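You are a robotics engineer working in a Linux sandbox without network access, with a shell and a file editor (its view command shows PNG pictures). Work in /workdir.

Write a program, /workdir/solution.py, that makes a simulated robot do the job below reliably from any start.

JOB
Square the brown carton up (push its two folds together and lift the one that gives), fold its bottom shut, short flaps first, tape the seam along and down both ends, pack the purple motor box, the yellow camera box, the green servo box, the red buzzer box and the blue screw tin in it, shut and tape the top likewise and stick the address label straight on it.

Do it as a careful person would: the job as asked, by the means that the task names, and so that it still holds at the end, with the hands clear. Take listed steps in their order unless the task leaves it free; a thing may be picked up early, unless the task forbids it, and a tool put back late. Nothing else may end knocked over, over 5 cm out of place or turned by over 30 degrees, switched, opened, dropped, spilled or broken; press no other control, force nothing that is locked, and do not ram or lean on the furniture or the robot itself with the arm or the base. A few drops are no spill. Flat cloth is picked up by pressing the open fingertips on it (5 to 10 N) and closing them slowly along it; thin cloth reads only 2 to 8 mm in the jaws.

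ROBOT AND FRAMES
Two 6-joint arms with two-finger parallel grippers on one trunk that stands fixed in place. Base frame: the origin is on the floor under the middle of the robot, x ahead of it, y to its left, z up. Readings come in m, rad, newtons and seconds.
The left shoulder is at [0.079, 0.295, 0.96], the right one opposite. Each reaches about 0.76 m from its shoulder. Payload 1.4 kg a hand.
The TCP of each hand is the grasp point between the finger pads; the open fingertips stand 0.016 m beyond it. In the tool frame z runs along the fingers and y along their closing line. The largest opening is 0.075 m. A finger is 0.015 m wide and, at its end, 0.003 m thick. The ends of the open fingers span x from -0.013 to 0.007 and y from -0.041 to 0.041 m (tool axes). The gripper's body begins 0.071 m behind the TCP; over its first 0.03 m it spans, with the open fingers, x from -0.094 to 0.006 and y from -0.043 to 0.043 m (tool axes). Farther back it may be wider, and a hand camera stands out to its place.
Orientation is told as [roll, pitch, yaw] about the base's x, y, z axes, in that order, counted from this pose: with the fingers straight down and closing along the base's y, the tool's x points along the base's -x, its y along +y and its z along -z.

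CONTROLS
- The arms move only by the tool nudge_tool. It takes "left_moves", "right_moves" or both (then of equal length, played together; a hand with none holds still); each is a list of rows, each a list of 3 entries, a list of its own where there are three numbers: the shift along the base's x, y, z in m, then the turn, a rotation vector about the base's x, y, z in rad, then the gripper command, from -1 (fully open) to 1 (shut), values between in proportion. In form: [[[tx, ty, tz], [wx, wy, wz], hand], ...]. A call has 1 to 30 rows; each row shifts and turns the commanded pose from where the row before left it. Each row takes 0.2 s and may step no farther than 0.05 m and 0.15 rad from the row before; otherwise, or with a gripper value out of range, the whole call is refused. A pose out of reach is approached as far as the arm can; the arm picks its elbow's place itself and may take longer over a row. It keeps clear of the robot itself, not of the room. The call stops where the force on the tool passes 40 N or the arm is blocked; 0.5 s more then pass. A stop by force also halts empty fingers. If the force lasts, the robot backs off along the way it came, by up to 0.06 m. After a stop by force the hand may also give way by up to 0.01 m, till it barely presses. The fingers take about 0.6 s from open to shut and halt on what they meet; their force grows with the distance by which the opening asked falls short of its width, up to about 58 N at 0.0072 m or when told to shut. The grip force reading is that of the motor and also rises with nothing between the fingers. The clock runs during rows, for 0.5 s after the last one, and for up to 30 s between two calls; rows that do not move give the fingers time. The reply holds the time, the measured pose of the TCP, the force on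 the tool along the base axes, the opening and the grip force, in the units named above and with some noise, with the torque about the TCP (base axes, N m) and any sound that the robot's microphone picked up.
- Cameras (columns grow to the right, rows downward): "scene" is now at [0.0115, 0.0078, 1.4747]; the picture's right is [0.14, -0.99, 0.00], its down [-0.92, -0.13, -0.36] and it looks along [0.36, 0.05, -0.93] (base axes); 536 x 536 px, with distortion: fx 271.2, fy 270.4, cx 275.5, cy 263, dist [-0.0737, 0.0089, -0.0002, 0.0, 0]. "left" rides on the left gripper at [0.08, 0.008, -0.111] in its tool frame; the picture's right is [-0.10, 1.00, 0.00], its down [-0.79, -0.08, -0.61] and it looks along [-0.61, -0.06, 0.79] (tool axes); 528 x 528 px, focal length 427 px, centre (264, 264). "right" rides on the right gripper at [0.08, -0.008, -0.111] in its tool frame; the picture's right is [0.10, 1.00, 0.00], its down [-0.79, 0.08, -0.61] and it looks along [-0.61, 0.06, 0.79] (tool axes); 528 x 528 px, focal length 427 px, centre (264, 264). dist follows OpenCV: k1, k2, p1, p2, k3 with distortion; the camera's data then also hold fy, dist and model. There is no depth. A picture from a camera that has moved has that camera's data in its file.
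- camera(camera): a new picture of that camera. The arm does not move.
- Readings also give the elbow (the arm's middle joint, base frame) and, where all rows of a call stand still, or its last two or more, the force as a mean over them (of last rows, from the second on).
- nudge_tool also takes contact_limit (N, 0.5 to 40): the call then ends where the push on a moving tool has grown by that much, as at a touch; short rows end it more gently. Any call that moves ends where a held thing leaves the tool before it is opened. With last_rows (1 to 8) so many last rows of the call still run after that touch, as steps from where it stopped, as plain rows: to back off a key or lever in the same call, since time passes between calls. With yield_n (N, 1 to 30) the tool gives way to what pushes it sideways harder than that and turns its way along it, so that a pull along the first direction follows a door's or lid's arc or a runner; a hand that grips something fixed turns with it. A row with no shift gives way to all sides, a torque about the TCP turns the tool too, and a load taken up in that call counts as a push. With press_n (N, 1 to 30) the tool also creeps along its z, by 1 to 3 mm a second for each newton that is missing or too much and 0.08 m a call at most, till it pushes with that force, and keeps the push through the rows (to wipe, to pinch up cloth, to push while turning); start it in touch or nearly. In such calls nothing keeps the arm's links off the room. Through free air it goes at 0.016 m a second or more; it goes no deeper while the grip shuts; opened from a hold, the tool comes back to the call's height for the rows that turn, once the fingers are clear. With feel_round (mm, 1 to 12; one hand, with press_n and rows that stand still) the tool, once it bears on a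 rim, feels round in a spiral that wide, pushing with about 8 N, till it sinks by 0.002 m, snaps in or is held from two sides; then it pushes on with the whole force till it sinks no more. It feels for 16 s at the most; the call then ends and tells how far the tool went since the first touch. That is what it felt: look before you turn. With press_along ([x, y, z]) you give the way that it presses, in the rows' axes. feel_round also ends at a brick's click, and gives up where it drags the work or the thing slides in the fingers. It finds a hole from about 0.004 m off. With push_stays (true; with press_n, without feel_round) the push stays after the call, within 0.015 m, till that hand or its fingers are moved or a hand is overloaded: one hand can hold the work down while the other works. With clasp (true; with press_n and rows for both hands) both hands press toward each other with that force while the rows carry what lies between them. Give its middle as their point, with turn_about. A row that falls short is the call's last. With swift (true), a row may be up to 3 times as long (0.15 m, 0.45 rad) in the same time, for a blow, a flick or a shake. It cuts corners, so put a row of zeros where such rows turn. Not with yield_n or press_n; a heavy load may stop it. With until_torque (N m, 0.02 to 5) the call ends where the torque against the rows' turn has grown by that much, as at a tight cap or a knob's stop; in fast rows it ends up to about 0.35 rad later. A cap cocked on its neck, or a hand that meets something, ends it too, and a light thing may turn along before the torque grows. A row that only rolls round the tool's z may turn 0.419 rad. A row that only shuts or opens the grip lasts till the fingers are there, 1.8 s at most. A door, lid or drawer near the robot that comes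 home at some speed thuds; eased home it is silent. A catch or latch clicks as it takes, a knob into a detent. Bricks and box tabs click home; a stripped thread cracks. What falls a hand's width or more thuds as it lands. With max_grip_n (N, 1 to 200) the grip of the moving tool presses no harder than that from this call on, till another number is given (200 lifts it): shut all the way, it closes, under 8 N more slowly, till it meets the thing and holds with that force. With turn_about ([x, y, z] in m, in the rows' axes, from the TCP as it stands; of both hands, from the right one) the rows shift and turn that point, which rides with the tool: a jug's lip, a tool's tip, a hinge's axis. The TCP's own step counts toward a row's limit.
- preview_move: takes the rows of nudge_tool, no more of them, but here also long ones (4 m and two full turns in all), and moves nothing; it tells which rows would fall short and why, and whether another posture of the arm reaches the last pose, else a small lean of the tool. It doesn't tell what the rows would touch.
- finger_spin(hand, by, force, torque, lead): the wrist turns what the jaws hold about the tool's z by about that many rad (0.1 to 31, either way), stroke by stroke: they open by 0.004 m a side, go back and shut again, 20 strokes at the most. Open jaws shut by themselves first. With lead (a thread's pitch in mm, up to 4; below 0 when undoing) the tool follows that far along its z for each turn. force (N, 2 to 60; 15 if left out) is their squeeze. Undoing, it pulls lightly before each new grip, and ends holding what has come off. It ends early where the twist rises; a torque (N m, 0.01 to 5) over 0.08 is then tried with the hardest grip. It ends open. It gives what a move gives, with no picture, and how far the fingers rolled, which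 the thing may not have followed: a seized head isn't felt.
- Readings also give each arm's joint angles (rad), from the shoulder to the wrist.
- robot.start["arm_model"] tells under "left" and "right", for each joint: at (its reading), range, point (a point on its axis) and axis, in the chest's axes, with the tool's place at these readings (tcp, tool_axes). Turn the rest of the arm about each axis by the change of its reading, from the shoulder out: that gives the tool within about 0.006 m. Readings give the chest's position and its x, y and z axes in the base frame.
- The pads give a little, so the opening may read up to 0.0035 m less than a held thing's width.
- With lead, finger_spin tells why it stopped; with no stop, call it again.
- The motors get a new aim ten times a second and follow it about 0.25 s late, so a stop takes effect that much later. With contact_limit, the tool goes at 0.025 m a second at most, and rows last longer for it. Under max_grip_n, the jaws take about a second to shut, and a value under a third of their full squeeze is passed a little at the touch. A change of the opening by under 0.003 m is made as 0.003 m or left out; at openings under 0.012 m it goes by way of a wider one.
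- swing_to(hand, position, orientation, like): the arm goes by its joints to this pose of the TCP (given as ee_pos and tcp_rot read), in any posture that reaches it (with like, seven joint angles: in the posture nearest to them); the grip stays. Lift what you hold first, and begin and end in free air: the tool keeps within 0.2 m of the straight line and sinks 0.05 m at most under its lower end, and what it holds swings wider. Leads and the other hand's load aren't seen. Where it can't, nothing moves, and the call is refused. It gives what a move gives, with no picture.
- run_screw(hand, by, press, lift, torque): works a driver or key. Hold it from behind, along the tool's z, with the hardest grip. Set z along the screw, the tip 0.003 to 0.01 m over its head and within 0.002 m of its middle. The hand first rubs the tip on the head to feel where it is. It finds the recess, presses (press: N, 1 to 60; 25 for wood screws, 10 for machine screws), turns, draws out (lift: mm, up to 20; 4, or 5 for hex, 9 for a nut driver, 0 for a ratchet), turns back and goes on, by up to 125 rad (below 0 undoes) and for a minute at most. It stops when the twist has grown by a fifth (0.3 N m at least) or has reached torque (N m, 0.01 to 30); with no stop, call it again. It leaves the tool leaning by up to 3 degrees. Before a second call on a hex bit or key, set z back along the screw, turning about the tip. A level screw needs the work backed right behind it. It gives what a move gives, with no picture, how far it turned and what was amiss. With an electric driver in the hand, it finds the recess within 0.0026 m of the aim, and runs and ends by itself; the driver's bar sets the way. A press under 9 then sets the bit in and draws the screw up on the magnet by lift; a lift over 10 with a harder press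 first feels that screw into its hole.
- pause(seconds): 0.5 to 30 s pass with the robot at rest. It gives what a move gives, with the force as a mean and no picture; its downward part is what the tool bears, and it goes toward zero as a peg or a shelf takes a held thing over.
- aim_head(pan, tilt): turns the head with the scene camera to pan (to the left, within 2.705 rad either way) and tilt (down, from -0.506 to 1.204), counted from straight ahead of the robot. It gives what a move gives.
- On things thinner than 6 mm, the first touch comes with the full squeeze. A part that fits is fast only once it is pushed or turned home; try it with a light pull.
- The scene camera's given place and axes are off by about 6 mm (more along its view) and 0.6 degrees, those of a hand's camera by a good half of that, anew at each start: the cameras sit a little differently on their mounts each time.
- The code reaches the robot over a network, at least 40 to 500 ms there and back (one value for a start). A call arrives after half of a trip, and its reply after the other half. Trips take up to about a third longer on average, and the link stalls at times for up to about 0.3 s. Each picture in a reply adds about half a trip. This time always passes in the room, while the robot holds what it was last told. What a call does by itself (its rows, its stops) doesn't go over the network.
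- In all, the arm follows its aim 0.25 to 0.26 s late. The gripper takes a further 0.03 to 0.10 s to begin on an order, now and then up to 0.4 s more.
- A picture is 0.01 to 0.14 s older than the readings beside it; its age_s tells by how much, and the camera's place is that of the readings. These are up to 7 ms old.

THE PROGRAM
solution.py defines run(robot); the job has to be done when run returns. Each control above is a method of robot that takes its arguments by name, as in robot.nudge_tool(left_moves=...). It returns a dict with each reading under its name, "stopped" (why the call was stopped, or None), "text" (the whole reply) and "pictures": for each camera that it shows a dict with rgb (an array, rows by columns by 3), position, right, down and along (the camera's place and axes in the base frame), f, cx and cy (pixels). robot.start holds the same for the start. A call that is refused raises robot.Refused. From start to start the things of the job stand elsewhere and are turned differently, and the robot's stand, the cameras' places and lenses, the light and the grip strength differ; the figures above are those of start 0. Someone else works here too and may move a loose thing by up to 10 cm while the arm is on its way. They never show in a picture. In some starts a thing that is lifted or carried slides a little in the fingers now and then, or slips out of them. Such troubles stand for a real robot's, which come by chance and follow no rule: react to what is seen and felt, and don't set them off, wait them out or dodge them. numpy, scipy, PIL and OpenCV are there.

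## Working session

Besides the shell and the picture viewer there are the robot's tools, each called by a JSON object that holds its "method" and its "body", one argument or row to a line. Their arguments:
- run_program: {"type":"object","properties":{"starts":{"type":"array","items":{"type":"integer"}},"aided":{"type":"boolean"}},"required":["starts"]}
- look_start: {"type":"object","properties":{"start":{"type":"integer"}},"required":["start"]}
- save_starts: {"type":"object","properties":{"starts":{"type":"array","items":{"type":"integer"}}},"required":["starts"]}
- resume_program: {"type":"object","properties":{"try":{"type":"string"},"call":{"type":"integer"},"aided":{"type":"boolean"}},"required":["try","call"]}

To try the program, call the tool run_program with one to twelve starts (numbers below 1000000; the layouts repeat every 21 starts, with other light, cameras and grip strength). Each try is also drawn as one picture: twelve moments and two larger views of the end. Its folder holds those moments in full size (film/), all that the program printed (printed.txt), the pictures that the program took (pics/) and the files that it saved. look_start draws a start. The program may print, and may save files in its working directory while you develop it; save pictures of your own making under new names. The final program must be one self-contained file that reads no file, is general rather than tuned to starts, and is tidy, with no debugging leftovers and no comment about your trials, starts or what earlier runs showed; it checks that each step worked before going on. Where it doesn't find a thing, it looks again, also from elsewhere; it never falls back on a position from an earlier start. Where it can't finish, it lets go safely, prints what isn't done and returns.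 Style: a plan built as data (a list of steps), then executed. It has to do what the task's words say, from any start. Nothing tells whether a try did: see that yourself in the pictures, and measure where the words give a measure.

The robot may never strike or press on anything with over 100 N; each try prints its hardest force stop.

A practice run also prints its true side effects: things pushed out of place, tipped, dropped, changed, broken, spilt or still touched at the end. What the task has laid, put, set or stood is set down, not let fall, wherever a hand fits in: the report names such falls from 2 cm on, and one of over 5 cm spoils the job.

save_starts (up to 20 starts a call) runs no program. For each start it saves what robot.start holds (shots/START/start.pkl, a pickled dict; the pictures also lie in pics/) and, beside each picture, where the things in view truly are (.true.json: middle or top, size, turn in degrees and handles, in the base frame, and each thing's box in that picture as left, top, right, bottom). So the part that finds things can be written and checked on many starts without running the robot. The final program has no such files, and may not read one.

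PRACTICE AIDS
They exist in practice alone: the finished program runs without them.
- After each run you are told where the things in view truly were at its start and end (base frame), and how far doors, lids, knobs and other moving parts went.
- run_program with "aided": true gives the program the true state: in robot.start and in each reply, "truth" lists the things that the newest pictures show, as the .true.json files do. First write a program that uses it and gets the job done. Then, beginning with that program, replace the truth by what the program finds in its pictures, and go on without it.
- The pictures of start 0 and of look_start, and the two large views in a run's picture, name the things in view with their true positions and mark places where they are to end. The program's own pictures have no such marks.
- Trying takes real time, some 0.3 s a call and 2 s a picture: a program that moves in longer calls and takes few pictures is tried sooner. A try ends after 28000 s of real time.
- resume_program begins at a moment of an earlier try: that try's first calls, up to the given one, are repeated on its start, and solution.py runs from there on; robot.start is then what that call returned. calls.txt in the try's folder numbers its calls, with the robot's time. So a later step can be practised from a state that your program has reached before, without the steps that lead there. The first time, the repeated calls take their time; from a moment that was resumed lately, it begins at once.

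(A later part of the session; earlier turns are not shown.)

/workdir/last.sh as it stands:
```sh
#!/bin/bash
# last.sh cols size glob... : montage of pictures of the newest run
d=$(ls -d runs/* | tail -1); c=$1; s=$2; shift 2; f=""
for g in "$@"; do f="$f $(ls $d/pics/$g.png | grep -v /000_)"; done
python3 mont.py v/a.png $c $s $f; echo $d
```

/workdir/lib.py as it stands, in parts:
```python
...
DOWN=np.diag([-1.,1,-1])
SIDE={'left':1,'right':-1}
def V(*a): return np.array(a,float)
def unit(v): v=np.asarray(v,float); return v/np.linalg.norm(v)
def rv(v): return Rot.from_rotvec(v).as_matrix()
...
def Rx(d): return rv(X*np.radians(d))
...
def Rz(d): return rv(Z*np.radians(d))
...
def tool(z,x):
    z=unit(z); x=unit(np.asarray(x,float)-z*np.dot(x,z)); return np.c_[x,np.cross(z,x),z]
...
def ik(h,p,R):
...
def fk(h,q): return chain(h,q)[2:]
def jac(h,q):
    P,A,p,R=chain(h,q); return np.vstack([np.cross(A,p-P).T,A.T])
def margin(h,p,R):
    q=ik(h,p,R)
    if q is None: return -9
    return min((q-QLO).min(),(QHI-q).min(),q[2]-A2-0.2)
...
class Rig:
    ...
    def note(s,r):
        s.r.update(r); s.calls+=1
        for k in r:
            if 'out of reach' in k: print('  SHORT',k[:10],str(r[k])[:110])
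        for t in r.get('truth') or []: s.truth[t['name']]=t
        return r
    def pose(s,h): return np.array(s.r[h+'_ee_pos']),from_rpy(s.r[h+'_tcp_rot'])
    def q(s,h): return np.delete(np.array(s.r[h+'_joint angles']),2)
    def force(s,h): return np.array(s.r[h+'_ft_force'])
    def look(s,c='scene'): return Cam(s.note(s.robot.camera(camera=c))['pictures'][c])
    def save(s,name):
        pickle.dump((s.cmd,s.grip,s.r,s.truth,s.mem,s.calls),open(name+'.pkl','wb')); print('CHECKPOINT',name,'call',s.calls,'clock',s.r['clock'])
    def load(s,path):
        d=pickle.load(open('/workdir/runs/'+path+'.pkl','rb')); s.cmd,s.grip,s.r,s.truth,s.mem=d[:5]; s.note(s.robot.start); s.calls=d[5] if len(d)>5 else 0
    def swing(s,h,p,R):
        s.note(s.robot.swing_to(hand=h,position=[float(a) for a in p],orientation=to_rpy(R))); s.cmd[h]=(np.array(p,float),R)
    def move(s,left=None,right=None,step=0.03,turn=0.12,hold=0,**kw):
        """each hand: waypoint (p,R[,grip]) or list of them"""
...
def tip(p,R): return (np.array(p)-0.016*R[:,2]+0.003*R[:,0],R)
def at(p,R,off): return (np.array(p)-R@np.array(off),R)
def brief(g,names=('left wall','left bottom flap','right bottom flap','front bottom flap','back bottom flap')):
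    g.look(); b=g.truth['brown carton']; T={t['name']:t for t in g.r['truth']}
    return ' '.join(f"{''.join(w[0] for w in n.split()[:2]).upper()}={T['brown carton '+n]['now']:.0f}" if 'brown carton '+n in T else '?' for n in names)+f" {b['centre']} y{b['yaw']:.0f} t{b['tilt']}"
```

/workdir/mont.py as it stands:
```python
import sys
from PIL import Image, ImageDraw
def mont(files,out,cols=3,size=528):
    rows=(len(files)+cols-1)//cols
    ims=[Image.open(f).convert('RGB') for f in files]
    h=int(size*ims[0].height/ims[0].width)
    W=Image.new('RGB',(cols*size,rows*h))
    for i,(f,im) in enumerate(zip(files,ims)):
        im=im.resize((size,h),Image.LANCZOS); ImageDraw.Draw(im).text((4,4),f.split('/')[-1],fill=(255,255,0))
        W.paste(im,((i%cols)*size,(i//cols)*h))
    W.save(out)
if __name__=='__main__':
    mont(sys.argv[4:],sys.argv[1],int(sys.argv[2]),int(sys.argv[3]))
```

{"method": "run_program", "body": {
  "starts": [4],
  "aided": true
}}

```text
start 4: the program ran to its end; ended at 28 s after 29 calls; force stops 0; side effects: pc carton left bottom is still touched; picture: runs/022_start4/film.png
truly, at the start (base frame, m): brown carton middle [0.453, 0.122, 0.742], turned -90.0 degrees; purple motor box middle [0.457, 0.342, 0.764], turned 11.0 degrees; brown carton inside top [0.414, 0.122, 0.818], turned -90.0 degrees; yellow camera box middle [0.638, -0.199, 0.758], turned -35.0 degrees; green servo box middle [0.503, -0.2, 0.757], turned -158.0 degrees; red buzzer box middle [0.374, 0.324, 0.753], turned 97.0 degrees; blue screw tin middle [0.631, -0.108, 0.756], turned -2.0 degrees; address label middle [0.608, 0.371, 0.815], turned -114.0 degrees; brown carton left bottom flap middle [0.373, 0.157, 0.748], turned to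 0.0 degrees (shut 90.0, open 0.0); brown carton front bottom flap middle [0.37, 0.122, 0.742], turned to 0.0 degrees (shut 90.0, open 0.0); brown carton left wall middle [0.453, 0.157, 0.748], turned to 2.0 degrees (shut 90.0, open 0.0); brown carton left top flap middle [0.533, 0.158, 0.748], turned to 0.0 degrees (shut 90.0, open 0.0); red tape gun middle [0.534, -0.318, 0.769], turned 3.0 degrees; brown carton front top flap middle [0.537, 0.122, 0.742], turned to 0.0 degrees (shut 90.0, open 0.0); brown carton back bottom flap middle [0.37, -0.028, 0.751], turned to 0.0 degrees (shut 90.0, open 0.0); brown carton back wall middle [0.454, -0.028, 0.751], turned to 178.0 degrees (shut 90.0, open 0.0)
truly, at the end (base frame, m): brown carton middle [0.473, 0.12, 0.742], turned -92.0 degrees; brown carton inside top [0.434, 0.121, 0.819], turned -92.0 degrees; yellow camera box middle [0.638, -0.199, 0.758], turned -35.0 degrees; green servo box middle [0.503, -0.2, 0.757], turned -158.0 degrees; blue screw tin middle [0.631, -0.108, 0.756], turned -2.0 degrees; address label middle [0.608, 0.371, 0.815], turned -114.0 degrees; brown carton front bottom flap middle [0.39, 0.123, 0.742], turned to -0.1 degrees (shut 90.0, open 0.0); brown carton left bottom flap middle [0.395, 0.158, 0.748], turned to 0.6 degrees (shut 90.0, open 0.0); brown carton right wall middle [0.466, -0.065, 0.744], turned to 2.0 degrees (shut 90.0, open 0.0); brown carton right bottom flap middle [0.386, -0.062, 0.744], turned to -0.0 degrees (shut 90.0, open 0.0); brown carton back wall middle [0.467, -0.03, 0.751], turned to 178.0 degrees (shut 90.0, open 0.0); brown carton back bottom flap middle [0.384, -0.027, 0.751], turned to 0.0 degrees (shut 90.0, open 0.0); brown carton left wall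 middle [0.475, 0.155, 0.748], turned to 2.0 degrees (shut 90.0, open 0.0); brown carton right top flap middle [0.546, -0.068, 0.744], turned to -0.0 degrees (shut 90.0, open 0.0); brown carton back top flap middle [0.551, -0.034, 0.751], turned to 0.0 degrees (shut 90.0, open 0.0); brown carton left top flap middle [0.555, 0.151, 0.748], turned to 0.0 degrees (shut 90.0, open 0.0)
truly, parts that move: brown carton left bottom flap turns from 90 (shut) to 0 (open) degrees: 0 at the start, 0 to 0.6 on the way, 0.6 at the end; brown carton front bottom flap turns from 90 (shut) to 0 (open) degrees: 0 at the start, -0.1 to 0 on the way, -0.1 at the end; brown carton left wall turns from 90 (shut) to 0 (open) degrees: 2 at the start, 2 to 2 on the way, 2 at the end; brown carton left top flap turns from 90 (shut) to 0 (open) degrees: 0 at the start, 0 to 0 on the way, 0 at the end; brown carton front top flap turns from 90 (shut) to 0 (open) degrees: 0 at the start, 0 to 0 on the way, 0 at the end; brown carton back bottom flap turns from 90 (shut) to 0 (open) degrees: 0 at the start, 0 to 0 on the way, 0 at the end; brown carton back wall turns from 90 (shut) to 0 (open) degrees: 178 at the start, 178 to 178 on the way, 178 at the end; brown carton right wall turns from 90 (shut) to 0 (open) degrees: 2 at the start, 2 to 2 on the way, 2 at the end
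  STOPPED stopped in row 2 (right hand): the force on the tool changed by as much as was asked; the comma
  STOPPED stopped in row 2 (left hand): the force on the tool changed by as much as was asked; the comman
[0.3513 0.1062 0.758 ]
[0.3374 0.106  0.7555] LW=2 LB=0 ? FB=-0 BB=0 [0.459, 0.121, 0.742] y-91 t0
[0.3398 0.107  0.7545] [-4.7  1.5  8.4] LW=2 LB=0 ? FB=-0 BB=0 [0.462, 0.12, 0.742] y-91 t0
[0.3428 0.1072 0.7538] [-5.9  0.5 11. ] LW=2 LB=0 ? FB=-0 BB=0 [0.465, 0.119, 0.742] y-92 t0
[0.3466 0.1078 0.7533] [-6.7  2.  14.1] LW=2 LB=1 ? FB=-0 BB=0 [0.469, 0.118, 0.742] y-93 t0
[0.3492 0.1081 0.7531] [-6.2 -0.1 14.7] LW=2 LB=1 ? FB=-0 BB=0 [0.472, 0.118, 0.742] y-93 t0
CHECKPOINT a call 23 clock 24.0
[0.4313 0.01   0.7445]
[-4.8  0.3 13. ] [-5.8 -4.3  1.8] LW=2 LB=1 ? FB=-0 BB=0 [0.473, 0.119, 0.742] y-92 t0
[-4.2  0.3 12.4] [ 3.7  0.9 -1.7] LW=2 LB=1 ? FB=-0 BB=0 [0.473, 0.12, 0.742] y-92 t0
[-5.   1.  13.2] [ 5.2  0.1 -2.8] LW=2 LB=1 ? FB=-0 BB=0 [0.473, 0.12, 0.742] y-92 t0
```

```bash
cd /workdir && ./last.sh 4 400 '*left' '*right'
```

```text
runs/022_start4
```

View /workdir/v/a.png

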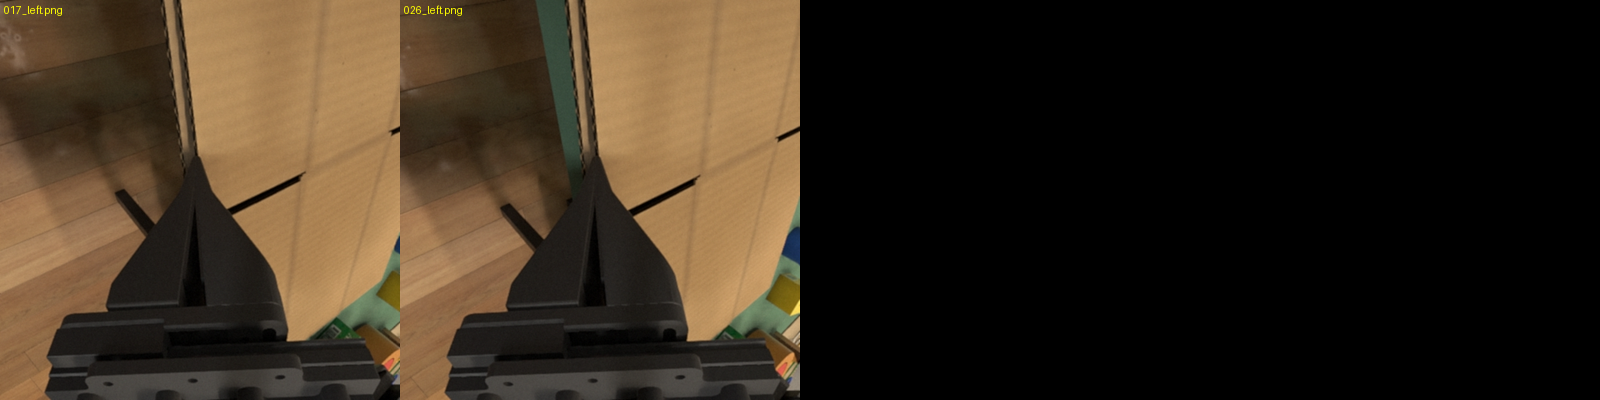

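```bash
cd /workdir && cat > solution.py <<'EOF'
import sys; sys.path.insert(0,'/workdir')
from lib import *
def run(robot):
    g=Rig(robot); rng=np.random.default_rng(1); log=[]
    poses=[(V(0.36,0.25,0.93),DOWN),(V(0.48,0.18,0.9),tool(V(0.6,-0.2,-0.8),V(-0.3,1,0))),(V(0.58,0.2,0.95),tool(V(0.9,-0.1,-0.5),-Z))]
    for p,R in poses:
        M=np.diag([1.,-1,1])
        T={'left':(p,R),'right':(M@p,M@R@M)}
        g.move(left=T['left'],right=T['right'],hold=2)
        for k in range(14):
            amp=[0.06,0.06,0.02,0.008][k%4]
            w={}
            for h in SIDE:
                q0=ik(h,*T[h]); q=ik(h,*g.cmd[h]); d=rng.choice([-1,1],6)*amp*rng.uniform(0.5,1,6)
                d=np.where(np.abs(q+d-q0)>0.12,-d,d); w[h]=fk(h,q+d)
            g.move(**w,hold=int(k%2))
            for h in SIDE: log.append((h,ik(h,*g.cmd[h]),ik(h,*g.pose(h)),g.q(h),g.force(h),np.array(g.r[h+'_ft_torque'])))
    pickle.dump(log,open('log.pkl','wb'))
EOF
```

```text
(no output)
```

{"method": "run_program", "body": {
  "starts": [4],
  "aided": true
}}

```text
start 4: the program ran to its end; ended at 53 s after 45 calls; force stops 0; side effects: none; picture: runs/023_start4/film.png
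truly, at the start (base frame, m): brown carton middle [0.453, 0.122, 0.742], turned -90.0 degrees; purple motor box middle [0.457, 0.342, 0.764], turned 11.0 degrees; brown carton inside top [0.414, 0.122, 0.818], turned -90.0 degrees; yellow camera box middle [0.638, -0.199, 0.758], turned -35.0 degrees; green servo box middle [0.503, -0.2, 0.757], turned -158.0 degrees; red buzzer box middle [0.374, 0.324, 0.753], turned 97.0 degrees; blue screw tin middle [0.631, -0.108, 0.756], turned -2.0 degrees; address label middle [0.608, 0.371, 0.815], turned -114.0 degrees; brown carton left bottom flap middle [0.373, 0.157, 0.748], turned to 0.0 degrees (shut 90.0, open 0.0); brown carton front bottom flap middle [0.37, 0.122, 0.742], turned to 0.0 degrees (shut 90.0, open 0.0); brown carton left wall middle [0.453, 0.157, 0.748], turned to 2.0 degrees (shut 90.0, open 0.0); brown carton left top flap middle [0.533, 0.158, 0.748], turned to 0.0 degrees (shut 90.0, open 0.0); red tape gun middle [0.534, -0.318, 0.769], turned 3.0 degrees; brown carton front top flap middle [0.537, 0.122, 0.742], turned to 0.0 degrees (shut 90.0, open 0.0); brown carton back bottom flap middle [0.37, -0.028, 0.751], turned to 0.0 degrees (shut 90.0, open 0.0); brown carton back wall middle [0.454, -0.028, 0.751], turned to 178.0 degrees (shut 90.0, open 0.0)
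truly, at the end (base frame, m): brown carton middle [0.453, 0.122, 0.742], turned -90.0 degrees; purple motor box middle [0.457, 0.342, 0.764], turned 11.0 degrees; brown carton inside top [0.414, 0.122, 0.818], turned -90.0 degrees; yellow camera box middle [0.638, -0.199, 0.758], turned -35.0 degrees; green servo box middle [0.503, -0.2, 0.757], turned -158.0 degrees; red buzzer box middle [0.374, 0.324, 0.753], turned 97.0 degrees; blue screw tin middle [0.631, -0.108, 0.756], turned -2.0 degrees; address label middle [0.608, 0.371, 0.815], turned -114.0 degrees; brown carton left top flap middle [0.533, 0.158, 0.748], turned to 0.0 degrees (shut 90.0, open 0.0); brown carton front top flap middle [0.537, 0.122, 0.742], turned to 0.0 degrees (shut 90.0, open 0.0); brown carton left wall middle [0.453, 0.157, 0.748], turned to 2.0 degrees (shut 90.0, open 0.0); red tape gun middle [0.534, -0.318, 0.769], turned 3.0 degrees; brown carton left bottom flap middle [0.373, 0.157, 0.748], turned to 0.0 degrees (shut 90.0, open 0.0); brown carton back top flap middle [0.538, -0.027, 0.751], turned to 0.0 degrees (shut 90.0, open 0.0); brown carton front bottom flap middle [0.37, 0.122, 0.742], turned to 0.0 degrees (shut 90.0, open 0.0); brown carton back wall middle [0.454, -0.028, 0.751], turned to 178.0 degrees (shut 90.0, open 0.0)
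truly, parts that move: brown carton left bottom flap turns from 90 (shut) to 0 (open) degrees: 0 at the start, 0 to 0 on the way, 0 at the end; brown carton front bottom flap turns from 90 (shut) to 0 (open) degrees: 0 at the start, 0 to 0 on the way, 0 at the end; brown carton left wall turns from 90 (shut) to 0 (open) degrees: 2 at the start, 2 to 2 on the way, 2 at the end; brown carton left top flap turns from 90 (shut) to 0 (open) degrees: 0 at the start, 0 to 0 on the way, 0 at the end; brown carton front top flap turns from 90 (shut) to 0 (open) degrees: 0 at the start, 0 to 0 on the way, 0 at the end; brown carton back bottom flap turns from 90 (shut) to 0 (open) degrees: 0 at the start, 0 to 0 on the way, 0 at the end; brown carton back wall turns from 90 (shut) to 0 (open) degrees: 178 at the start, 178 to 178 on the way, 178 at the end; brown carton right wall turns from 90 (shut) to 0 (open) degrees: 2 at the start, 2 to 2 on the way, 2 at the end
```

```bash
cd /workdir && cat > t2.py <<'EOF'
from lib import *
import glob
L=pickle.load(open(sorted(glob.glob('runs/*/log.pkl'))[-1],'rb'))
for h in ['left']:
    D=[l for l in L if l[0]==h]
    for a,b in zip(D[:24],D[1:25]):
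        J=jac(h,b[2]); tau=J.T@np.r_[b[4],b[5]]
        print('dq',((b[1]-a[1])*1000).round().astype(int),'err',((b[2]-b[1])*1000).round().astype(int),'tau',tau.round(2))
EOF
python3 t2.py
```

```text
dq [ 38 -45  59 -59 -52  46] err [  1  10 -12  15  11 -11] tau [-0.2  -0.08 -1.1  -0.92  0.08 -0.02]
dq [-11 -16 -19  16  13 -18] err [ 5  9 -3 -2 -2  7] tau [ 0.04  0.43  0.23 -0.22 -0.06 -0.01]
dq [-7 -8 -6 -5 -4  7] err [ 4  9 -3  5  1  0] tau [-0.07  0.63  0.4  -0.21  0.12 -0.04]
dq [-31  50 -58 -55  57  50] err [ 3  2 -6 14 -7 -8] tau [ 0.08  0.01  0.41  0.41 -0.03 -0.06]
dq [-30  38  43 -33  49 -41] err [ 2 -1 -3  8 -8 11] tau [ 0.14  0.66  1.68  1.06 -0.15 -0.01]
dq [ 11  13 -18 -17 -11 -14] err [ 0 -6  5  7  4 15] tau [-0.18  0.44  1.67  1.21  0.1   0.02]
dq [-5 -5 -6 -8 -7 -7] err [-1  2 -3  8  8  8] tau [-0.25 -0.13 -0.79 -0.61  0.13  0.03]
dq [ 53  46 -34  59  42 -39] err [ -1  -6   3 -13 -11  10] tau [ 0.13  0.62  1.63  1.01 -0.12  0.01]
dq [-39 -42  58  36  60  53] err [ -1  10  -8  -1 -10 -12] tau [ 0.2  -0.15 -1.35 -1.15 -0.11 -0.  ]
dq [ 19  10  13 -20  13 -18] err [ 0  2 -5 10 -5  6] tau [-0.52 -0.21  0.59  0.74  0.22 -0.09]
dq [ 6 -7 -6 -7 -7  6] err [-4  7 -5  8  0  0] tau [-0.01 -0.14 -0.84 -0.65  0.04  0.02]
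dq [ 47 -35 -59 -35 -45  34] err [-1  6  2  7  8 -8] tau [ 0.18  0.1  -0.54 -0.56 -0.01  0.01]
dq [-55  58 -31  34 -41  33] err [  2  -7   8 -11  10  -8] tau [-0.15  0.31  1.28  0.93  0.17 -0.11]
dq [  255  -200   434  -901   -31 -1255] err [  2   8  -6 -15  18  14] tau [ 0.26  0.05 -1.37 -1.   -0.15 -0.09]
dq [ 56 -43 -32 -58 -49 -34] err [-2  6  5  6  6  8] tau [-0.19  0.84  0.68  0.27  0.08  0.04]
dq [-10  11  20  16  19 -13] err [ -1  -2  -3 -10  -7   7] tau [-0.08 -0.87 -0.7  -0.28  0.02 -0.02]
dq [-4  6 -6 -6  5  6] err [ -3   0  -3  -2 -11  -3] tau [-0.11  0.28  1.53  0.93  0.03  0.2 ]
dq [-31 -32 -32 -38 -47  54] err [ -1   6  -2  13  12 -12] tau [ 0.23  1.19  0.8   0.32 -0.1   0.01]
dq [-46  44  46 -36  53 -38] err [-2 -2 -1  7 -9  6] tau [ 0.12 -0.66 -0.41 -0.07 -0.02 -0.01]
dq [ 18  19  17 -12 -14  14] err [-2 -2  0  5  4 -7] tau [-0.43  0.08  0.95  0.65  0.24  0.05]
dq [-8  7  8  5  6 -6] err [ 0 -3  2 -1  0 -2] tau [ 0.26 -0.97 -0.66 -0.17 -0.05 -0.03]
dq [-39  58 -59  49 -38 -51] err [  0  -4   4 -20  17  13] tau [0.1  0.02 1.34 0.85 0.01 0.17]
dq [ 52 -56  31 -50  43  42] err [-2  8 -6 10 -5 -8] tau [-0.27 -0.14 -1.35 -0.83  0.01 -0.21]
dq [-16 -19 -12  11 -14  11] err [ -1   7   1   1   6 -13] tau [ 0.42  0.67  0.27  0.05 -0.16 -0.01]
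```

```bash
cd /workdir
cat > solution.py <<'EOF'
import sys; sys.path.insert(0,'/workdir')
from lib import *
def run(robot):
    g=Rig(robot)
    g.note(robot.aim_head(pan=0,tilt=1.0))
    p=np.radians(35)
    RL=tool(V(np.sin(p),0,-np.cos(p)),Y)
    off=V(-0.003,0,0.016)
    RR=Rx(30)@DOWN
    R=V(0.415,-0.138-0.012,0.74)
    def tipnow():
        p,R=g.pose('left'); return p+R@off
    g.move(right=tip(R+Z*0.15,RR)+(1,),left=(None,None,1))
    g.swing('left',*at(V(0.35,0.105,0.85),RL,off))
    g.move(left=at(V(0.352,0.105,0.78),RL,off),right=tip(R+Z*0.025,RR),hold=2)
    g.move(right=(g.cmd['right'][0]-Z*0.05,None),contact_limit=3)
    g.move(left=(g.cmd['left'][0]-Z*0.05,None),contact_limit=3)
    t0=tipnow(); print(t0)
    g.move(left=[(g.cmd['left'][0]+Z*0.012,None),(g.cmd['left'][0]+V(-0.045,0,0.012),None)],step=0.01)
    want=t0+V(-0.038,0,-0.0065)
    g.move(left=at(want,RL,off),step=0.01)
    for i in range(7):
        e=want-tipnow()
        g.move(left=(g.cmd['left'][0]+e*Z*0.8+X*0.004,None)); print(tipnow(),brief(g,['left bottom flap']))
    g.look('left')
    for i in range(3):
        g.move(left=(g.cmd['left'][0]+V(0,0,-0.003),None),hold=1)
        print(tipnow(),g.force('left'),brief(g,['left bottom flap']))
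    g.look('left')
    g.save('a')
    b=g.truth['brown carton']; c=np.array(b['centre'])+Rz(b['yaw'])@V(0.11,-0.035,0); c[2]=0.7445; print(c)
    def arc(a):
        a=np.radians(a); g.move(right=tip(c+0.135*V(0,-np.cos(a),np.sin(a)),Rx(min(45,30+np.degrees(a)))@DOWN),hold=1,step=0.015)
        print(g.force('left'),g.force('right'),brief(g))
    for a in (0,10,20,35,50,65,80,95,110,125):
        arc(a)
        if a==20 and g.truth['brown carton left wall']['now']<5: return
    g.look('left');g.look('right')
    g.save('b')
    for a in (110,95,80,65,50): arc(a)
EOF
```

```text
(no output)
```

{"method": "run_program", "body": {
  "starts": [4],
  "aided": true
}}

```text
start 4: the program ran to its end; ended at 46 s after 62 calls; force stops 0; side effects: pc carton front bottom is still touched; picture: runs/024_start4/film.png
truly, at the start (base frame, m): brown carton middle [0.453, 0.122, 0.742], turned -90.0 degrees; purple motor box middle [0.457, 0.342, 0.764], turned 11.0 degrees; brown carton inside top [0.414, 0.122, 0.818], turned -90.0 degrees; yellow camera box middle [0.638, -0.199, 0.758], turned -35.0 degrees; green servo box middle [0.503, -0.2, 0.757], turned -158.0 degrees; red buzzer box middle [0.374, 0.324, 0.753], turned 97.0 degrees; blue screw tin middle [0.631, -0.108, 0.756], turned -2.0 degrees; address label middle [0.608, 0.371, 0.815], turned -114.0 degrees; brown carton left bottom flap middle [0.373, 0.157, 0.748], turned to 0.0 degrees (shut 90.0, open 0.0); brown carton front bottom flap middle [0.37, 0.122, 0.742], turned to 0.0 degrees (shut 90.0, open 0.0); brown carton left wall middle [0.453, 0.157, 0.748], turned to 2.0 degrees (shut 90.0, open 0.0); brown carton left top flap middle [0.533, 0.158, 0.748], turned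 to 0.0 degrees (shut 90.0, open 0.0); red tape gun middle [0.534, -0.318, 0.769], turned 3.0 degrees; brown carton front top flap middle [0.537, 0.122, 0.742], turned to 0.0 degrees (shut 90.0, open 0.0); brown carton back bottom flap middle [0.37, -0.028, 0.751], turned to 0.0 degrees (shut 90.0, open 0.0); brown carton back wall middle [0.454, -0.028, 0.751], turned to 178.0 degrees (shut 90.0, open 0.0)
truly, at the end (base frame, m): brown carton middle [0.469, 0.131, 0.742], turned -90.0 degrees; yellow camera box middle [0.638, -0.199, 0.758], turned -35.0 degrees; green servo box middle [0.503, -0.2, 0.757], turned -158.0 degrees; blue screw tin middle [0.631, -0.108, 0.756], turned -2.0 degrees; address label middle [0.608, 0.371, 0.815], turned -114.0 degrees; brown carton front bottom flap middle [0.385, 0.131, 0.742], turned to -0.2 degrees (shut 90.0, open 0.0); brown carton right bottom flap middle [0.389, -0.022, 0.805], turned to -0.0 degrees (shut 90.0, open 0.0); brown carton right wall middle [0.469, -0.022, 0.806], turned to 56.8 degrees (shut 90.0, open 0.0); brown carton left bottom flap middle [0.389, 0.201, 0.808], turned to 0.1 degrees (shut 90.0, open 0.0); brown carton back bottom flap middle [0.385, 0.049, 0.871], turned to 0.0 degrees (shut 90.0, open 0.0); brown carton back wall middle [0.469, 0.049, 0.871], turned to 123.2 degrees (shut 90.0, open 0.0); brown carton right top flap middle [0.549, -0.021, 0.805], turned to -0.0 degrees (shut 90.0, open 0.0); brown carton left wall middle [0.469, 0.202, 0.808], turned to 56.8 degrees (shut 90.0, open 0.0); brown carton back top flap middle [0.553, 0.049, 0.871], turned to 0.0 degrees (shut 90.0, open 0.0); brown carton front top flap middle [0.552, 0.131, 0.742], turned to 0.1 degrees (shut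 90.0, open 0.0); brown carton left top flap middle [0.549, 0.202, 0.807], turned to 0.0 degrees (shut 90.0, open 0.0)
truly, parts that move: brown carton left bottom flap turns from 90 (shut) to 0 (open) degrees: 0 at the start, 0 to 0.4 on the way, 0.1 at the end; brown carton front bottom flap turns from 90 (shut) to 0 (open) degrees: 0 at the start, -0.2 to 1.9 on the way, -0.2 at the end; brown carton left wall turns from 90 (shut) to 0 (open) degrees: 2 at the start, 2 to 119.7 on the way, 56.8 at the end; brown carton left top flap turns from 90 (shut) to 0 (open) degrees: 0 at the start, 0 to 0 on the way, 0 at the end; brown carton front top flap turns from 90 (shut) to 0 (open) degrees: 0 at the start, 0 to 0.1 on the way, 0.1 at the end; brown carton back bottom flap turns from 90 (shut) to 0 (open) degrees: 0 at the start, 0 to 0 on the way, 0 at the end; brown carton back wall turns from 90 (shut) to 0 (open) degrees: 178 at the start, 60.3 to 178 on the way, 123.2 at the end; brown carton right wall turns from 90 (shut) to 0 (open) degrees: 2 at the start, 2 to 119.7 on the way, 56.8 at the end
  STOPPED stopped in row 2 (right hand): the force on the tool changed by as much as was asked; the comma
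  STOPPED stopped in row 2 (left hand): the force on the tool changed by as much as was asked; the comman
[0.3513 0.1065 0.7579]
[0.3153 0.1069 0.7521] LB=0 [0.458, 0.121, 0.742] y-91 t0
[0.319  0.1074 0.752 ] LB=0 [0.458, 0.121, 0.742] y-91 t0
[0.3237 0.1076 0.7509] LB=0 [0.458, 0.121, 0.742] y-91 t0
[0.3282 0.1067 0.7516] LB=0 [0.458, 0.121, 0.742] y-91 t0
[0.332  0.1056 0.7516] LB=0 [0.458, 0.121, 0.742] y-91 t0
[0.3354 0.1071 0.7504] LB=0 [0.458, 0.121, 0.742] y-91 t0
[0.3395 0.1074 0.7511] LB=0 [0.461, 0.12, 0.742] y-91 t0
[0.3395 0.1075 0.7491] [-3.2  2.8  4.6] LB=0 [0.461, 0.12, 0.742] y-91 t0
[0.3414 0.1078 0.7484] [-4.3  1.6  9.1] LB=0 [0.464, 0.119, 0.742] y-92 t0
[0.344 0.108 0.748] [-4.8  2.3 11.5] LB=0 [0.467, 0.117, 0.742] y-93 t0
CHECKPOINT a call 30 clock 23.7
[0.4263 0.009  0.7445]
[-3.2  1.4  8.4] [-0.8 -4.4  2.8] LW=2 LB=0 ? FB=-0 BB=0 [0.468, 0.121, 0.742] y-92 t0
[-3.1  2.6  7.8] [ 5.6 -1.9 -3. ] LW=7 LB=0 ? FB=-0 BB=0 [0.468, 0.121, 0.743] y-92 t0
[-1.8  2.4  6.3] [ 3.  -3.4 -3.6] LW=13 LB=0 RB=-0 FB=-0 BB=0 [0.468, 0.124, 0.748] y-91 t3
[-1.2  1.7  6.6] [ 1.2 -4.9 -2.8] LW=25 LB=0 RB=-0 FB=0 BB=0 [0.468, 0.129, 0.75] y-90 t5
[-1.3  1.6  6.5] [ 1.3 -3.5 -2.2] LW=42 LB=0 RB=-0 FB=2 BB=0 [0.468, 0.131, 0.743] y-90 t2
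[-0.8  1.1  5.3] [ 1.9 -2.4 -1.8] LW=56 LB=0 RB=-0 FB=1 BB=0 [0.468, 0.131, 0.743] y-90 t2
[-0.3  1.1  5.8] [-5.4 -4.3  0.7] LW=72 LB=0 RB=-0 FB=1 BB=0 [0.469, 0.131, 0.744] y-90 t2
[-2.2  0.7  7. ] [-5.2 -4.6  0.4] LW=87 LB=0 RB=-0 FB=-0 BB=0 [0.469, 0.131, 0.742] y-90 t0
[-1.4  1.5  6.1] [-6.2 -5.2  0.2] LW=102 LB=0 RB=-0 FB=-0 BB=0 [0.469, 0.131, 0.742] y-90 t0
[-0.8  1.1  6.4] [-6.5 -6.2  2. ] LW=120 LB=0 RB=-0 FB=-0 BB=0 [0.469, 0.131, 0.742] y-90 t0
CHECKPOINT b call 52 clock 38.3
[-1.4  0.7  6.9] [ 6.4  1.9 -0.8] LW=105 LB=0 RB=-0 FB=-0 BB=0 [0.469, 0.131, 0.742] y-90 t0
[-2.   0.6  6. ] [ 5.8  1.6 -1.9] LW=88 LB=0 RB=-0 FB=-0 BB=0 [0.469, 0.131, 0.742] y-90 t0
[-1.5  2.1  6.2] [ 6.2  2.2 -1.9] LW=73 LB=0 RB=-0 FB=-0 BB=0 [0.469, 0.131, 0.742] y-90 t0
[0.  1.8 7.7] [ 5.9  2.3 -1.7] LW=59 LB=0 RB=-0 FB=-0 BB=0 [0.469, 0.131, 0.742] y-90 t0
[-2.   1.9  6.6] [-0.5 -0.1  2.4] LW=57 LB=0 RB=-0 FB=-0 BB=0 [0.469, 0.131, 0.742] y-90 t0
```

```bash
cd /workdir && ./last.sh 4 400 '*left' '*right'
```

```text
runs/024_start4
```

View /workdir/v/a.png

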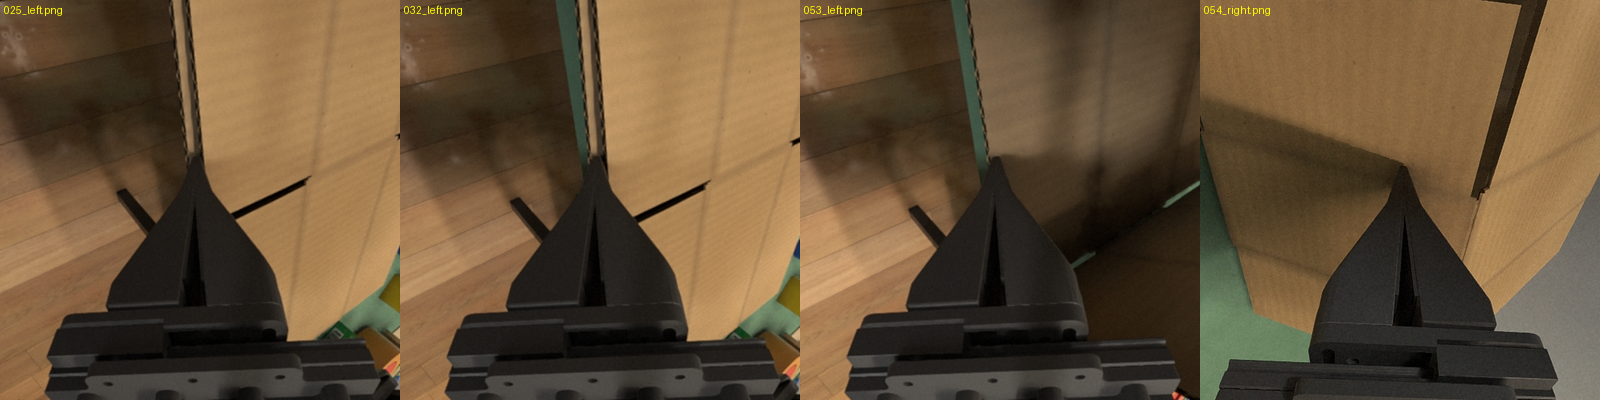

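```bash
cd /workdir
cat > solution.py <<'EOF'
import sys; sys.path.insert(0,'/workdir')
from lib import *
def run(robot):
    g=Rig(robot); g.load('024_start4/b')
    c=V(0.4263,0.021,0.7445)
    def arc(A):
        g.move(right=[tip(c+0.13*V(0,-np.cos(np.radians(a)),np.sin(np.radians(a))),Rx(np.interp(a,[110,150],[45,25]))@DOWN) for a in A],hold=1,step=0.02)
        print(A[-1],g.force('left'),g.force('right'),brief(g,['left wall']),g.r['clock'])
    arc([133]); arc([120,105,90,75,60]); 
    arc([75,90,105,120,133]); g.note(robot.pause(seconds=10)); arc([120,105,90,75,60]); 
    arc([75,90,105,120,135,145]); arc([135,120,105,90,75])
    g.note(robot.pause(seconds=20)); print(brief(g))
    g.save('a')
    arc([90,105,120,135,145,152]); arc([135,120,105,90,75])
    g.save('b')
EOF
```

```text
(no output)
```

{"method": "resume_program", "body": {
  "try": "024_start4",
  "call": 52,
  "aided": true
}}

```text
start 4: the program ran to its end; ended at 92 s after 19 calls; force stops 1, the hardest at 41 N; side effects: pc carton front bottom is still touched; picture: runs/025_start4/film.png
truly, at the start (base frame, m): brown carton middle [0.453, 0.122, 0.742], turned -90.0 degrees; purple motor box middle [0.457, 0.342, 0.764], turned 11.0 degrees; brown carton inside top [0.414, 0.122, 0.818], turned -90.0 degrees; yellow camera box middle [0.638, -0.199, 0.758], turned -35.0 degrees; green servo box middle [0.503, -0.2, 0.757], turned -158.0 degrees; red buzzer box middle [0.374, 0.324, 0.753], turned 97.0 degrees; blue screw tin middle [0.631, -0.108, 0.756], turned -2.0 degrees; address label middle [0.608, 0.371, 0.815], turned -114.0 degrees; brown carton left bottom flap middle [0.373, 0.157, 0.748], turned to 0.0 degrees (shut 90.0, open 0.0); brown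 carton front bottom flap middle [0.37, 0.122, 0.742], turned to 0.0 degrees (shut 90.0, open 0.0); brown carton left wall middle [0.453, 0.157, 0.748], turned to 2.0 degrees (shut 90.0, open 0.0); brown carton left top flap middle [0.533, 0.158, 0.748], turned to 0.0 degrees (shut 90.0, open 0.0); red tape gun middle [0.534, -0.318, 0.769], turned 3.0 degrees; brown carton front top flap middle [0.537, 0.122, 0.742], turned to 0.0 degrees (shut 90.0, open 0.0); brown carton back bottom flap middle [0.37, -0.028, 0.751], turned to 0.0 degrees (shut 90.0, open 0.0); brown carton back wall middle [0.454, -0.028, 0.751], turned to 178.0 degrees (shut 90.0, open 0.0)
truly, at the end (base frame, m): brown carton middle [0.469, 0.143, 0.742], turned -89.0 degrees; purple motor box middle [0.457, 0.342, 0.764], turned 11.0 degrees; brown carton inside top [0.43, 0.143, 0.818], turned -89.0 degrees; yellow camera box middle [0.638, -0.199, 0.758], turned -35.0 degrees; green servo box middle [0.503, -0.2, 0.757], turned -158.0 degrees; red buzzer box middle [0.374, 0.324, 0.753], turned 97.0 degrees; blue screw tin middle [0.631, -0.108, 0.756], turned -2.0 degrees; address label middle [0.608, 0.371, 0.815], turned -114.0 degrees; brown carton front bottom flap middle [0.385, 0.142, 0.742], turned to 0.0 degrees (shut 90.0, open 0.0); brown carton right bottom flap middle [0.391, 0.033, 0.819], turned to 0.0 degrees (shut 90.0, open 0.0); brown carton right wall middle [0.471, 0.034, 0.819], turned to 91.9 degrees (shut 90.0, open 0.0); brown carton right top flap middle [0.551, 0.035, 0.819], turned to -0.0 degrees (shut 90.0, open 0.0); brown carton back bottom flap middle [0.385, 0.147, 0.895], turned to 0.0 degrees (shut 90.0, open 0.0); brown carton left bottom flap middle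 [0.388, 0.256, 0.819], turned to 0.0 degrees (shut 90.0, open 0.0); brown carton back wall middle [0.469, 0.148, 0.895], turned to 88.1 degrees (shut 90.0, open 0.0); brown carton left wall middle [0.468, 0.258, 0.819], turned to 91.9 degrees (shut 90.0, open 0.0)
truly, parts that move: brown carton left bottom flap turns from 90 (shut) to 0 (open) degrees: 0 at the start, 0 to 0.4 on the way, 0 at the end; brown carton front bottom flap turns from 90 (shut) to 0 (open) degrees: 0 at the start, -0.2 to 1.9 on the way, 0 at the end; brown carton left wall turns from 90 (shut) to 0 (open) degrees: 2 at the start, 2 to 135 on the way, 91.9 at the end; brown carton left top flap turns from 90 (shut) to 0 (open) degrees: 0 at the start, 0 to 6.3 on the way, 1.4 at the end; brown carton front top flap turns from 90 (shut) to 0 (open) degrees: 0 at the start, 0 to 0.3 on the way, 0.3 at the end; brown carton back bottom flap turns from 90 (shut) to 0 (open) degrees: 0 at the start, 0 to 0 on the way, 0 at the end; brown carton back wall turns from 90 (shut) to 0 (open) degrees: 178 at the start, 45 to 178 on the way, 88.1 at the end; brown carton right wall turns from 90 (shut) to 0 (open) degrees: 2 at the start, 2 to 135 on the way, 91.9 at the end
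133 [0.3 2.5 6.3] [-6.3 -5.6  0.9] LW=133 [0.469, 0.132, 0.742] y-90 t0 40.0
60 [-1.1  1.3  5.9] [ 5.7  2.  -1.9] LW=74 [0.469, 0.132, 0.742] y-90 t0 42.9
133 [-1.1  1.7  5.7] [-7.4 -5.2  0.8] LW=134 [0.469, 0.132, 0.742] y-90 t0 45.8
60 [-1.2  1.5  6. ] [ 5.4  1.5 -1.2] LW=90 [0.469, 0.132, 0.742] y-90 t0 59.3
145 [0.9 1.8 4.9] [ -0.6 -14.6  22. ] LW=135 [0.469, 0.136, 0.742] y-89 t0 62.6
75 [-1.1  1.3  6.6] [ 4.8  2.1 -2.2] LW=91 [0.469, 0.135, 0.742] y-89 t0 65.5
LW=91 LB=0 RB=-0 FB=-0 BB=0 [0.469, 0.135, 0.742] y-89 t0
CHECKPOINT a call 67 clock 86.2
  STOPPED stopped in row 12 (right hand): the force on the tool passed its limit at 41 N (the readings ar
152 [0.  0.6 1.9] [ 2.6 -0.6  2.3] LW=135 [0.469, 0.144, 0.743] y-89 t1 89.5
75 [-0.9  0.4  1.4] [ 6.2  2.5 -0.3] LW=92 [0.469, 0.143, 0.742] y-89 t0 92.2
CHECKPOINT b call 71 clock 92.2
```

```bash
cd /workdir
cat >> lib.py <<'EOF'
CAMP={'left':V(0.08,0.008,-0.111),'right':V(0.08,-0.008,-0.111)}
CAMA={'left':unit([-0.61,-0.06,0.79]),'right':unit([-0.61,0.06,0.79])}
def viewpose(h,target,d,dist,up=0.25):
    """tool pose whose camera looks along d at target; target appears above the fingers"""
    d=unit(d); a=unit(CAMA[h]+V(-0.79,0,-0.61)*up); best=None
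    R0=Rot.align_vectors([d],[a])[0].as_matrix()
    for k in range(0,360,10):
        R=rv(d*np.radians(k))@R0; p=target-d*dist-R@CAMP[h]; m=min(margin(h,p,R),0.3)+0.5*(p[2]-(target-d*dist)[2])
        if best is None or m>best[0]: best=(m,p,R)
    return best[1:]
EOF
cat > solution.py <<'EOF'
import sys; sys.path.insert(0,'/workdir')
from lib import *
def run(robot):
    g=Rig(robot)
    c=V(0.534,-0.318,0.769)
    for h,t,d,dist in [('right',c+V(-0.02,0,0),V(0,0,-1),0.30),('right',c+V(0.1,-0.02,0),V(-0.15,0,-1),0.2),('right',c+V(-0.08,-0.02,0),V(0,0,-1),0.2),('right',c+V(0.06,-0.02,0),V(0,1,-0.8),0.24),('right',c+V(0.08,0,0),V(0,-1,-0.7),0.24),('right',c+V(-0.05,0,0),V(0,-1,-0.7),0.24)]:
        p,R=viewpose(h,t,d,dist); print(p,margin(h,p,R))
        try: g.swing(h,p,R); g.note(robot.pause(seconds=0.5)); g.look(h)
        except robot.Refused as e: print(str(e)[:100])
EOF
```

```text
(no output)
```

{"method": "run_program", "body": {
  "starts": [4],
  "aided": true
}}

```text
start 4: the program ran to its end; ended at 18 s after 18 calls; force stops 0; side effects: pc servo is still touched; picture: runs/026_start4/film.png
truly, at the start (base frame, m): brown carton middle [0.453, 0.122, 0.742], turned -90.0 degrees; purple motor box middle [0.457, 0.342, 0.764], turned 11.0 degrees; brown carton inside top [0.414, 0.122, 0.818], turned -90.0 degrees; yellow camera box middle [0.638, -0.199, 0.758], turned -35.0 degrees; green servo box middle [0.503, -0.2, 0.757], turned -158.0 degrees; red buzzer box middle [0.374, 0.324, 0.753], turned 97.0 degrees; blue screw tin middle [0.631, -0.108, 0.756], turned -2.0 degrees; address label middle [0.608, 0.371, 0.815], turned -114.0 degrees; brown carton left bottom flap middle [0.373, 0.157, 0.748], turned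 to 0.0 degrees (shut 90.0, open 0.0); brown carton front bottom flap middle [0.37, 0.122, 0.742], turned to 0.0 degrees (shut 90.0, open 0.0); brown carton left wall middle [0.453, 0.157, 0.748], turned to 2.0 degrees (shut 90.0, open 0.0); brown carton left top flap middle [0.533, 0.158, 0.748], turned to 0.0 degrees (shut 90.0, open 0.0); red tape gun middle [0.534, -0.318, 0.769], turned 3.0 degrees; brown carton front top flap middle [0.537, 0.122, 0.742], turned to 0.0 degrees (shut 90.0, open 0.0); brown carton back bottom flap middle [0.37, -0.028, 0.751], turned to 0.0 degrees (shut 90.0, open 0.0); brown carton back wall middle [0.454, -0.028, 0.751], turned to 178.0 degrees (shut 90.0, open 0.0)
truly, at the end (base frame, m): brown carton middle [0.453, 0.122, 0.742], turned -90.0 degrees; purple motor box middle [0.457, 0.342, 0.764], turned 11.0 degrees; brown carton inside top [0.414, 0.122, 0.818], turned -90.0 degrees; yellow camera box middle [0.638, -0.199, 0.758], turned -35.0 degrees; green servo box middle [0.491, -0.198, 0.757], turned -157.0 degrees; red buzzer box middle [0.374, 0.324, 0.753], turned 97.0 degrees; blue screw tin middle [0.631, -0.108, 0.756], turned -2.0 degrees; address label middle [0.608, 0.371, 0.815], turned -114.0 degrees; brown carton back wall middle [0.454, -0.028, 0.751], turned to 178.0 degrees (shut 90.0, open 0.0); brown carton back top flap middle [0.538, -0.027, 0.751], turned to 0.0 degrees (shut 90.0, open 0.0); brown carton back bottom flap middle [0.37, -0.028, 0.751], turned to 0.0 degrees (shut 90.0, open 0.0); red tape gun middle [0.675, -0.351, 0.769], turned 59.0 degrees; brown carton left bottom flap middle [0.373, 0.157, 0.748], turned to 0.0 degrees (shut 90.0, open 0.0); brown carton front bottom flap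 middle [0.37, 0.122, 0.742], turned to 0.0 degrees (shut 90.0, open 0.0); brown carton left wall middle [0.453, 0.157, 0.748], turned to 2.0 degrees (shut 90.0, open 0.0); brown carton left top flap middle [0.533, 0.158, 0.748], turned to 0.0 degrees (shut 90.0, open 0.0)
truly, parts that move: brown carton left bottom flap turns from 90 (shut) to 0 (open) degrees: 0 at the start, 0 to 0 on the way, 0 at the end; brown carton front bottom flap turns from 90 (shut) to 0 (open) degrees: 0 at the start, 0 to 0 on the way, 0 at the end; brown carton left wall turns from 90 (shut) to 0 (open) degrees: 2 at the start, 2 to 2 on the way, 2 at the end; brown carton left top flap turns from 90 (shut) to 0 (open) degrees: 0 at the start, 0 to 0 on the way, 0 at the end; brown carton front top flap turns from 90 (shut) to 0 (open) degrees: 0 at the start, 0 to 0 on the way, 0 at the end; brown carton back bottom flap turns from 90 (shut) to 0 (open) degrees: 0 at the start, 0 to 0 on the way, 0 at the end; brown carton back wall turns from 90 (shut) to 0 (open) degrees: 178 at the start, 178 to 178 on the way, 178 at the end; brown carton right top flap turns from 90 (shut) to 0 (open) degrees: -0 at the start, -0 to -0 on the way, -0 at the end
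[ 0.5252 -0.2822  0.9372] 0.40204168873249935
[ 0.6591 -0.3724  0.8342] 0.05066137125683756
[ 0.4588 -0.3008  0.8372] 0.4235951483218994
[ 0.5988 -0.4457  0.8075] 0.2540366256191411
[ 0.6261 -0.209   0.8019] 0.14452831932079446
[ 0.4767 -0.2082  0.8009] 0.3203964980927676
```

```bash
cd /workdir && ./last.sh 3 528 '*right'
```

```text
runs/026_start4
```

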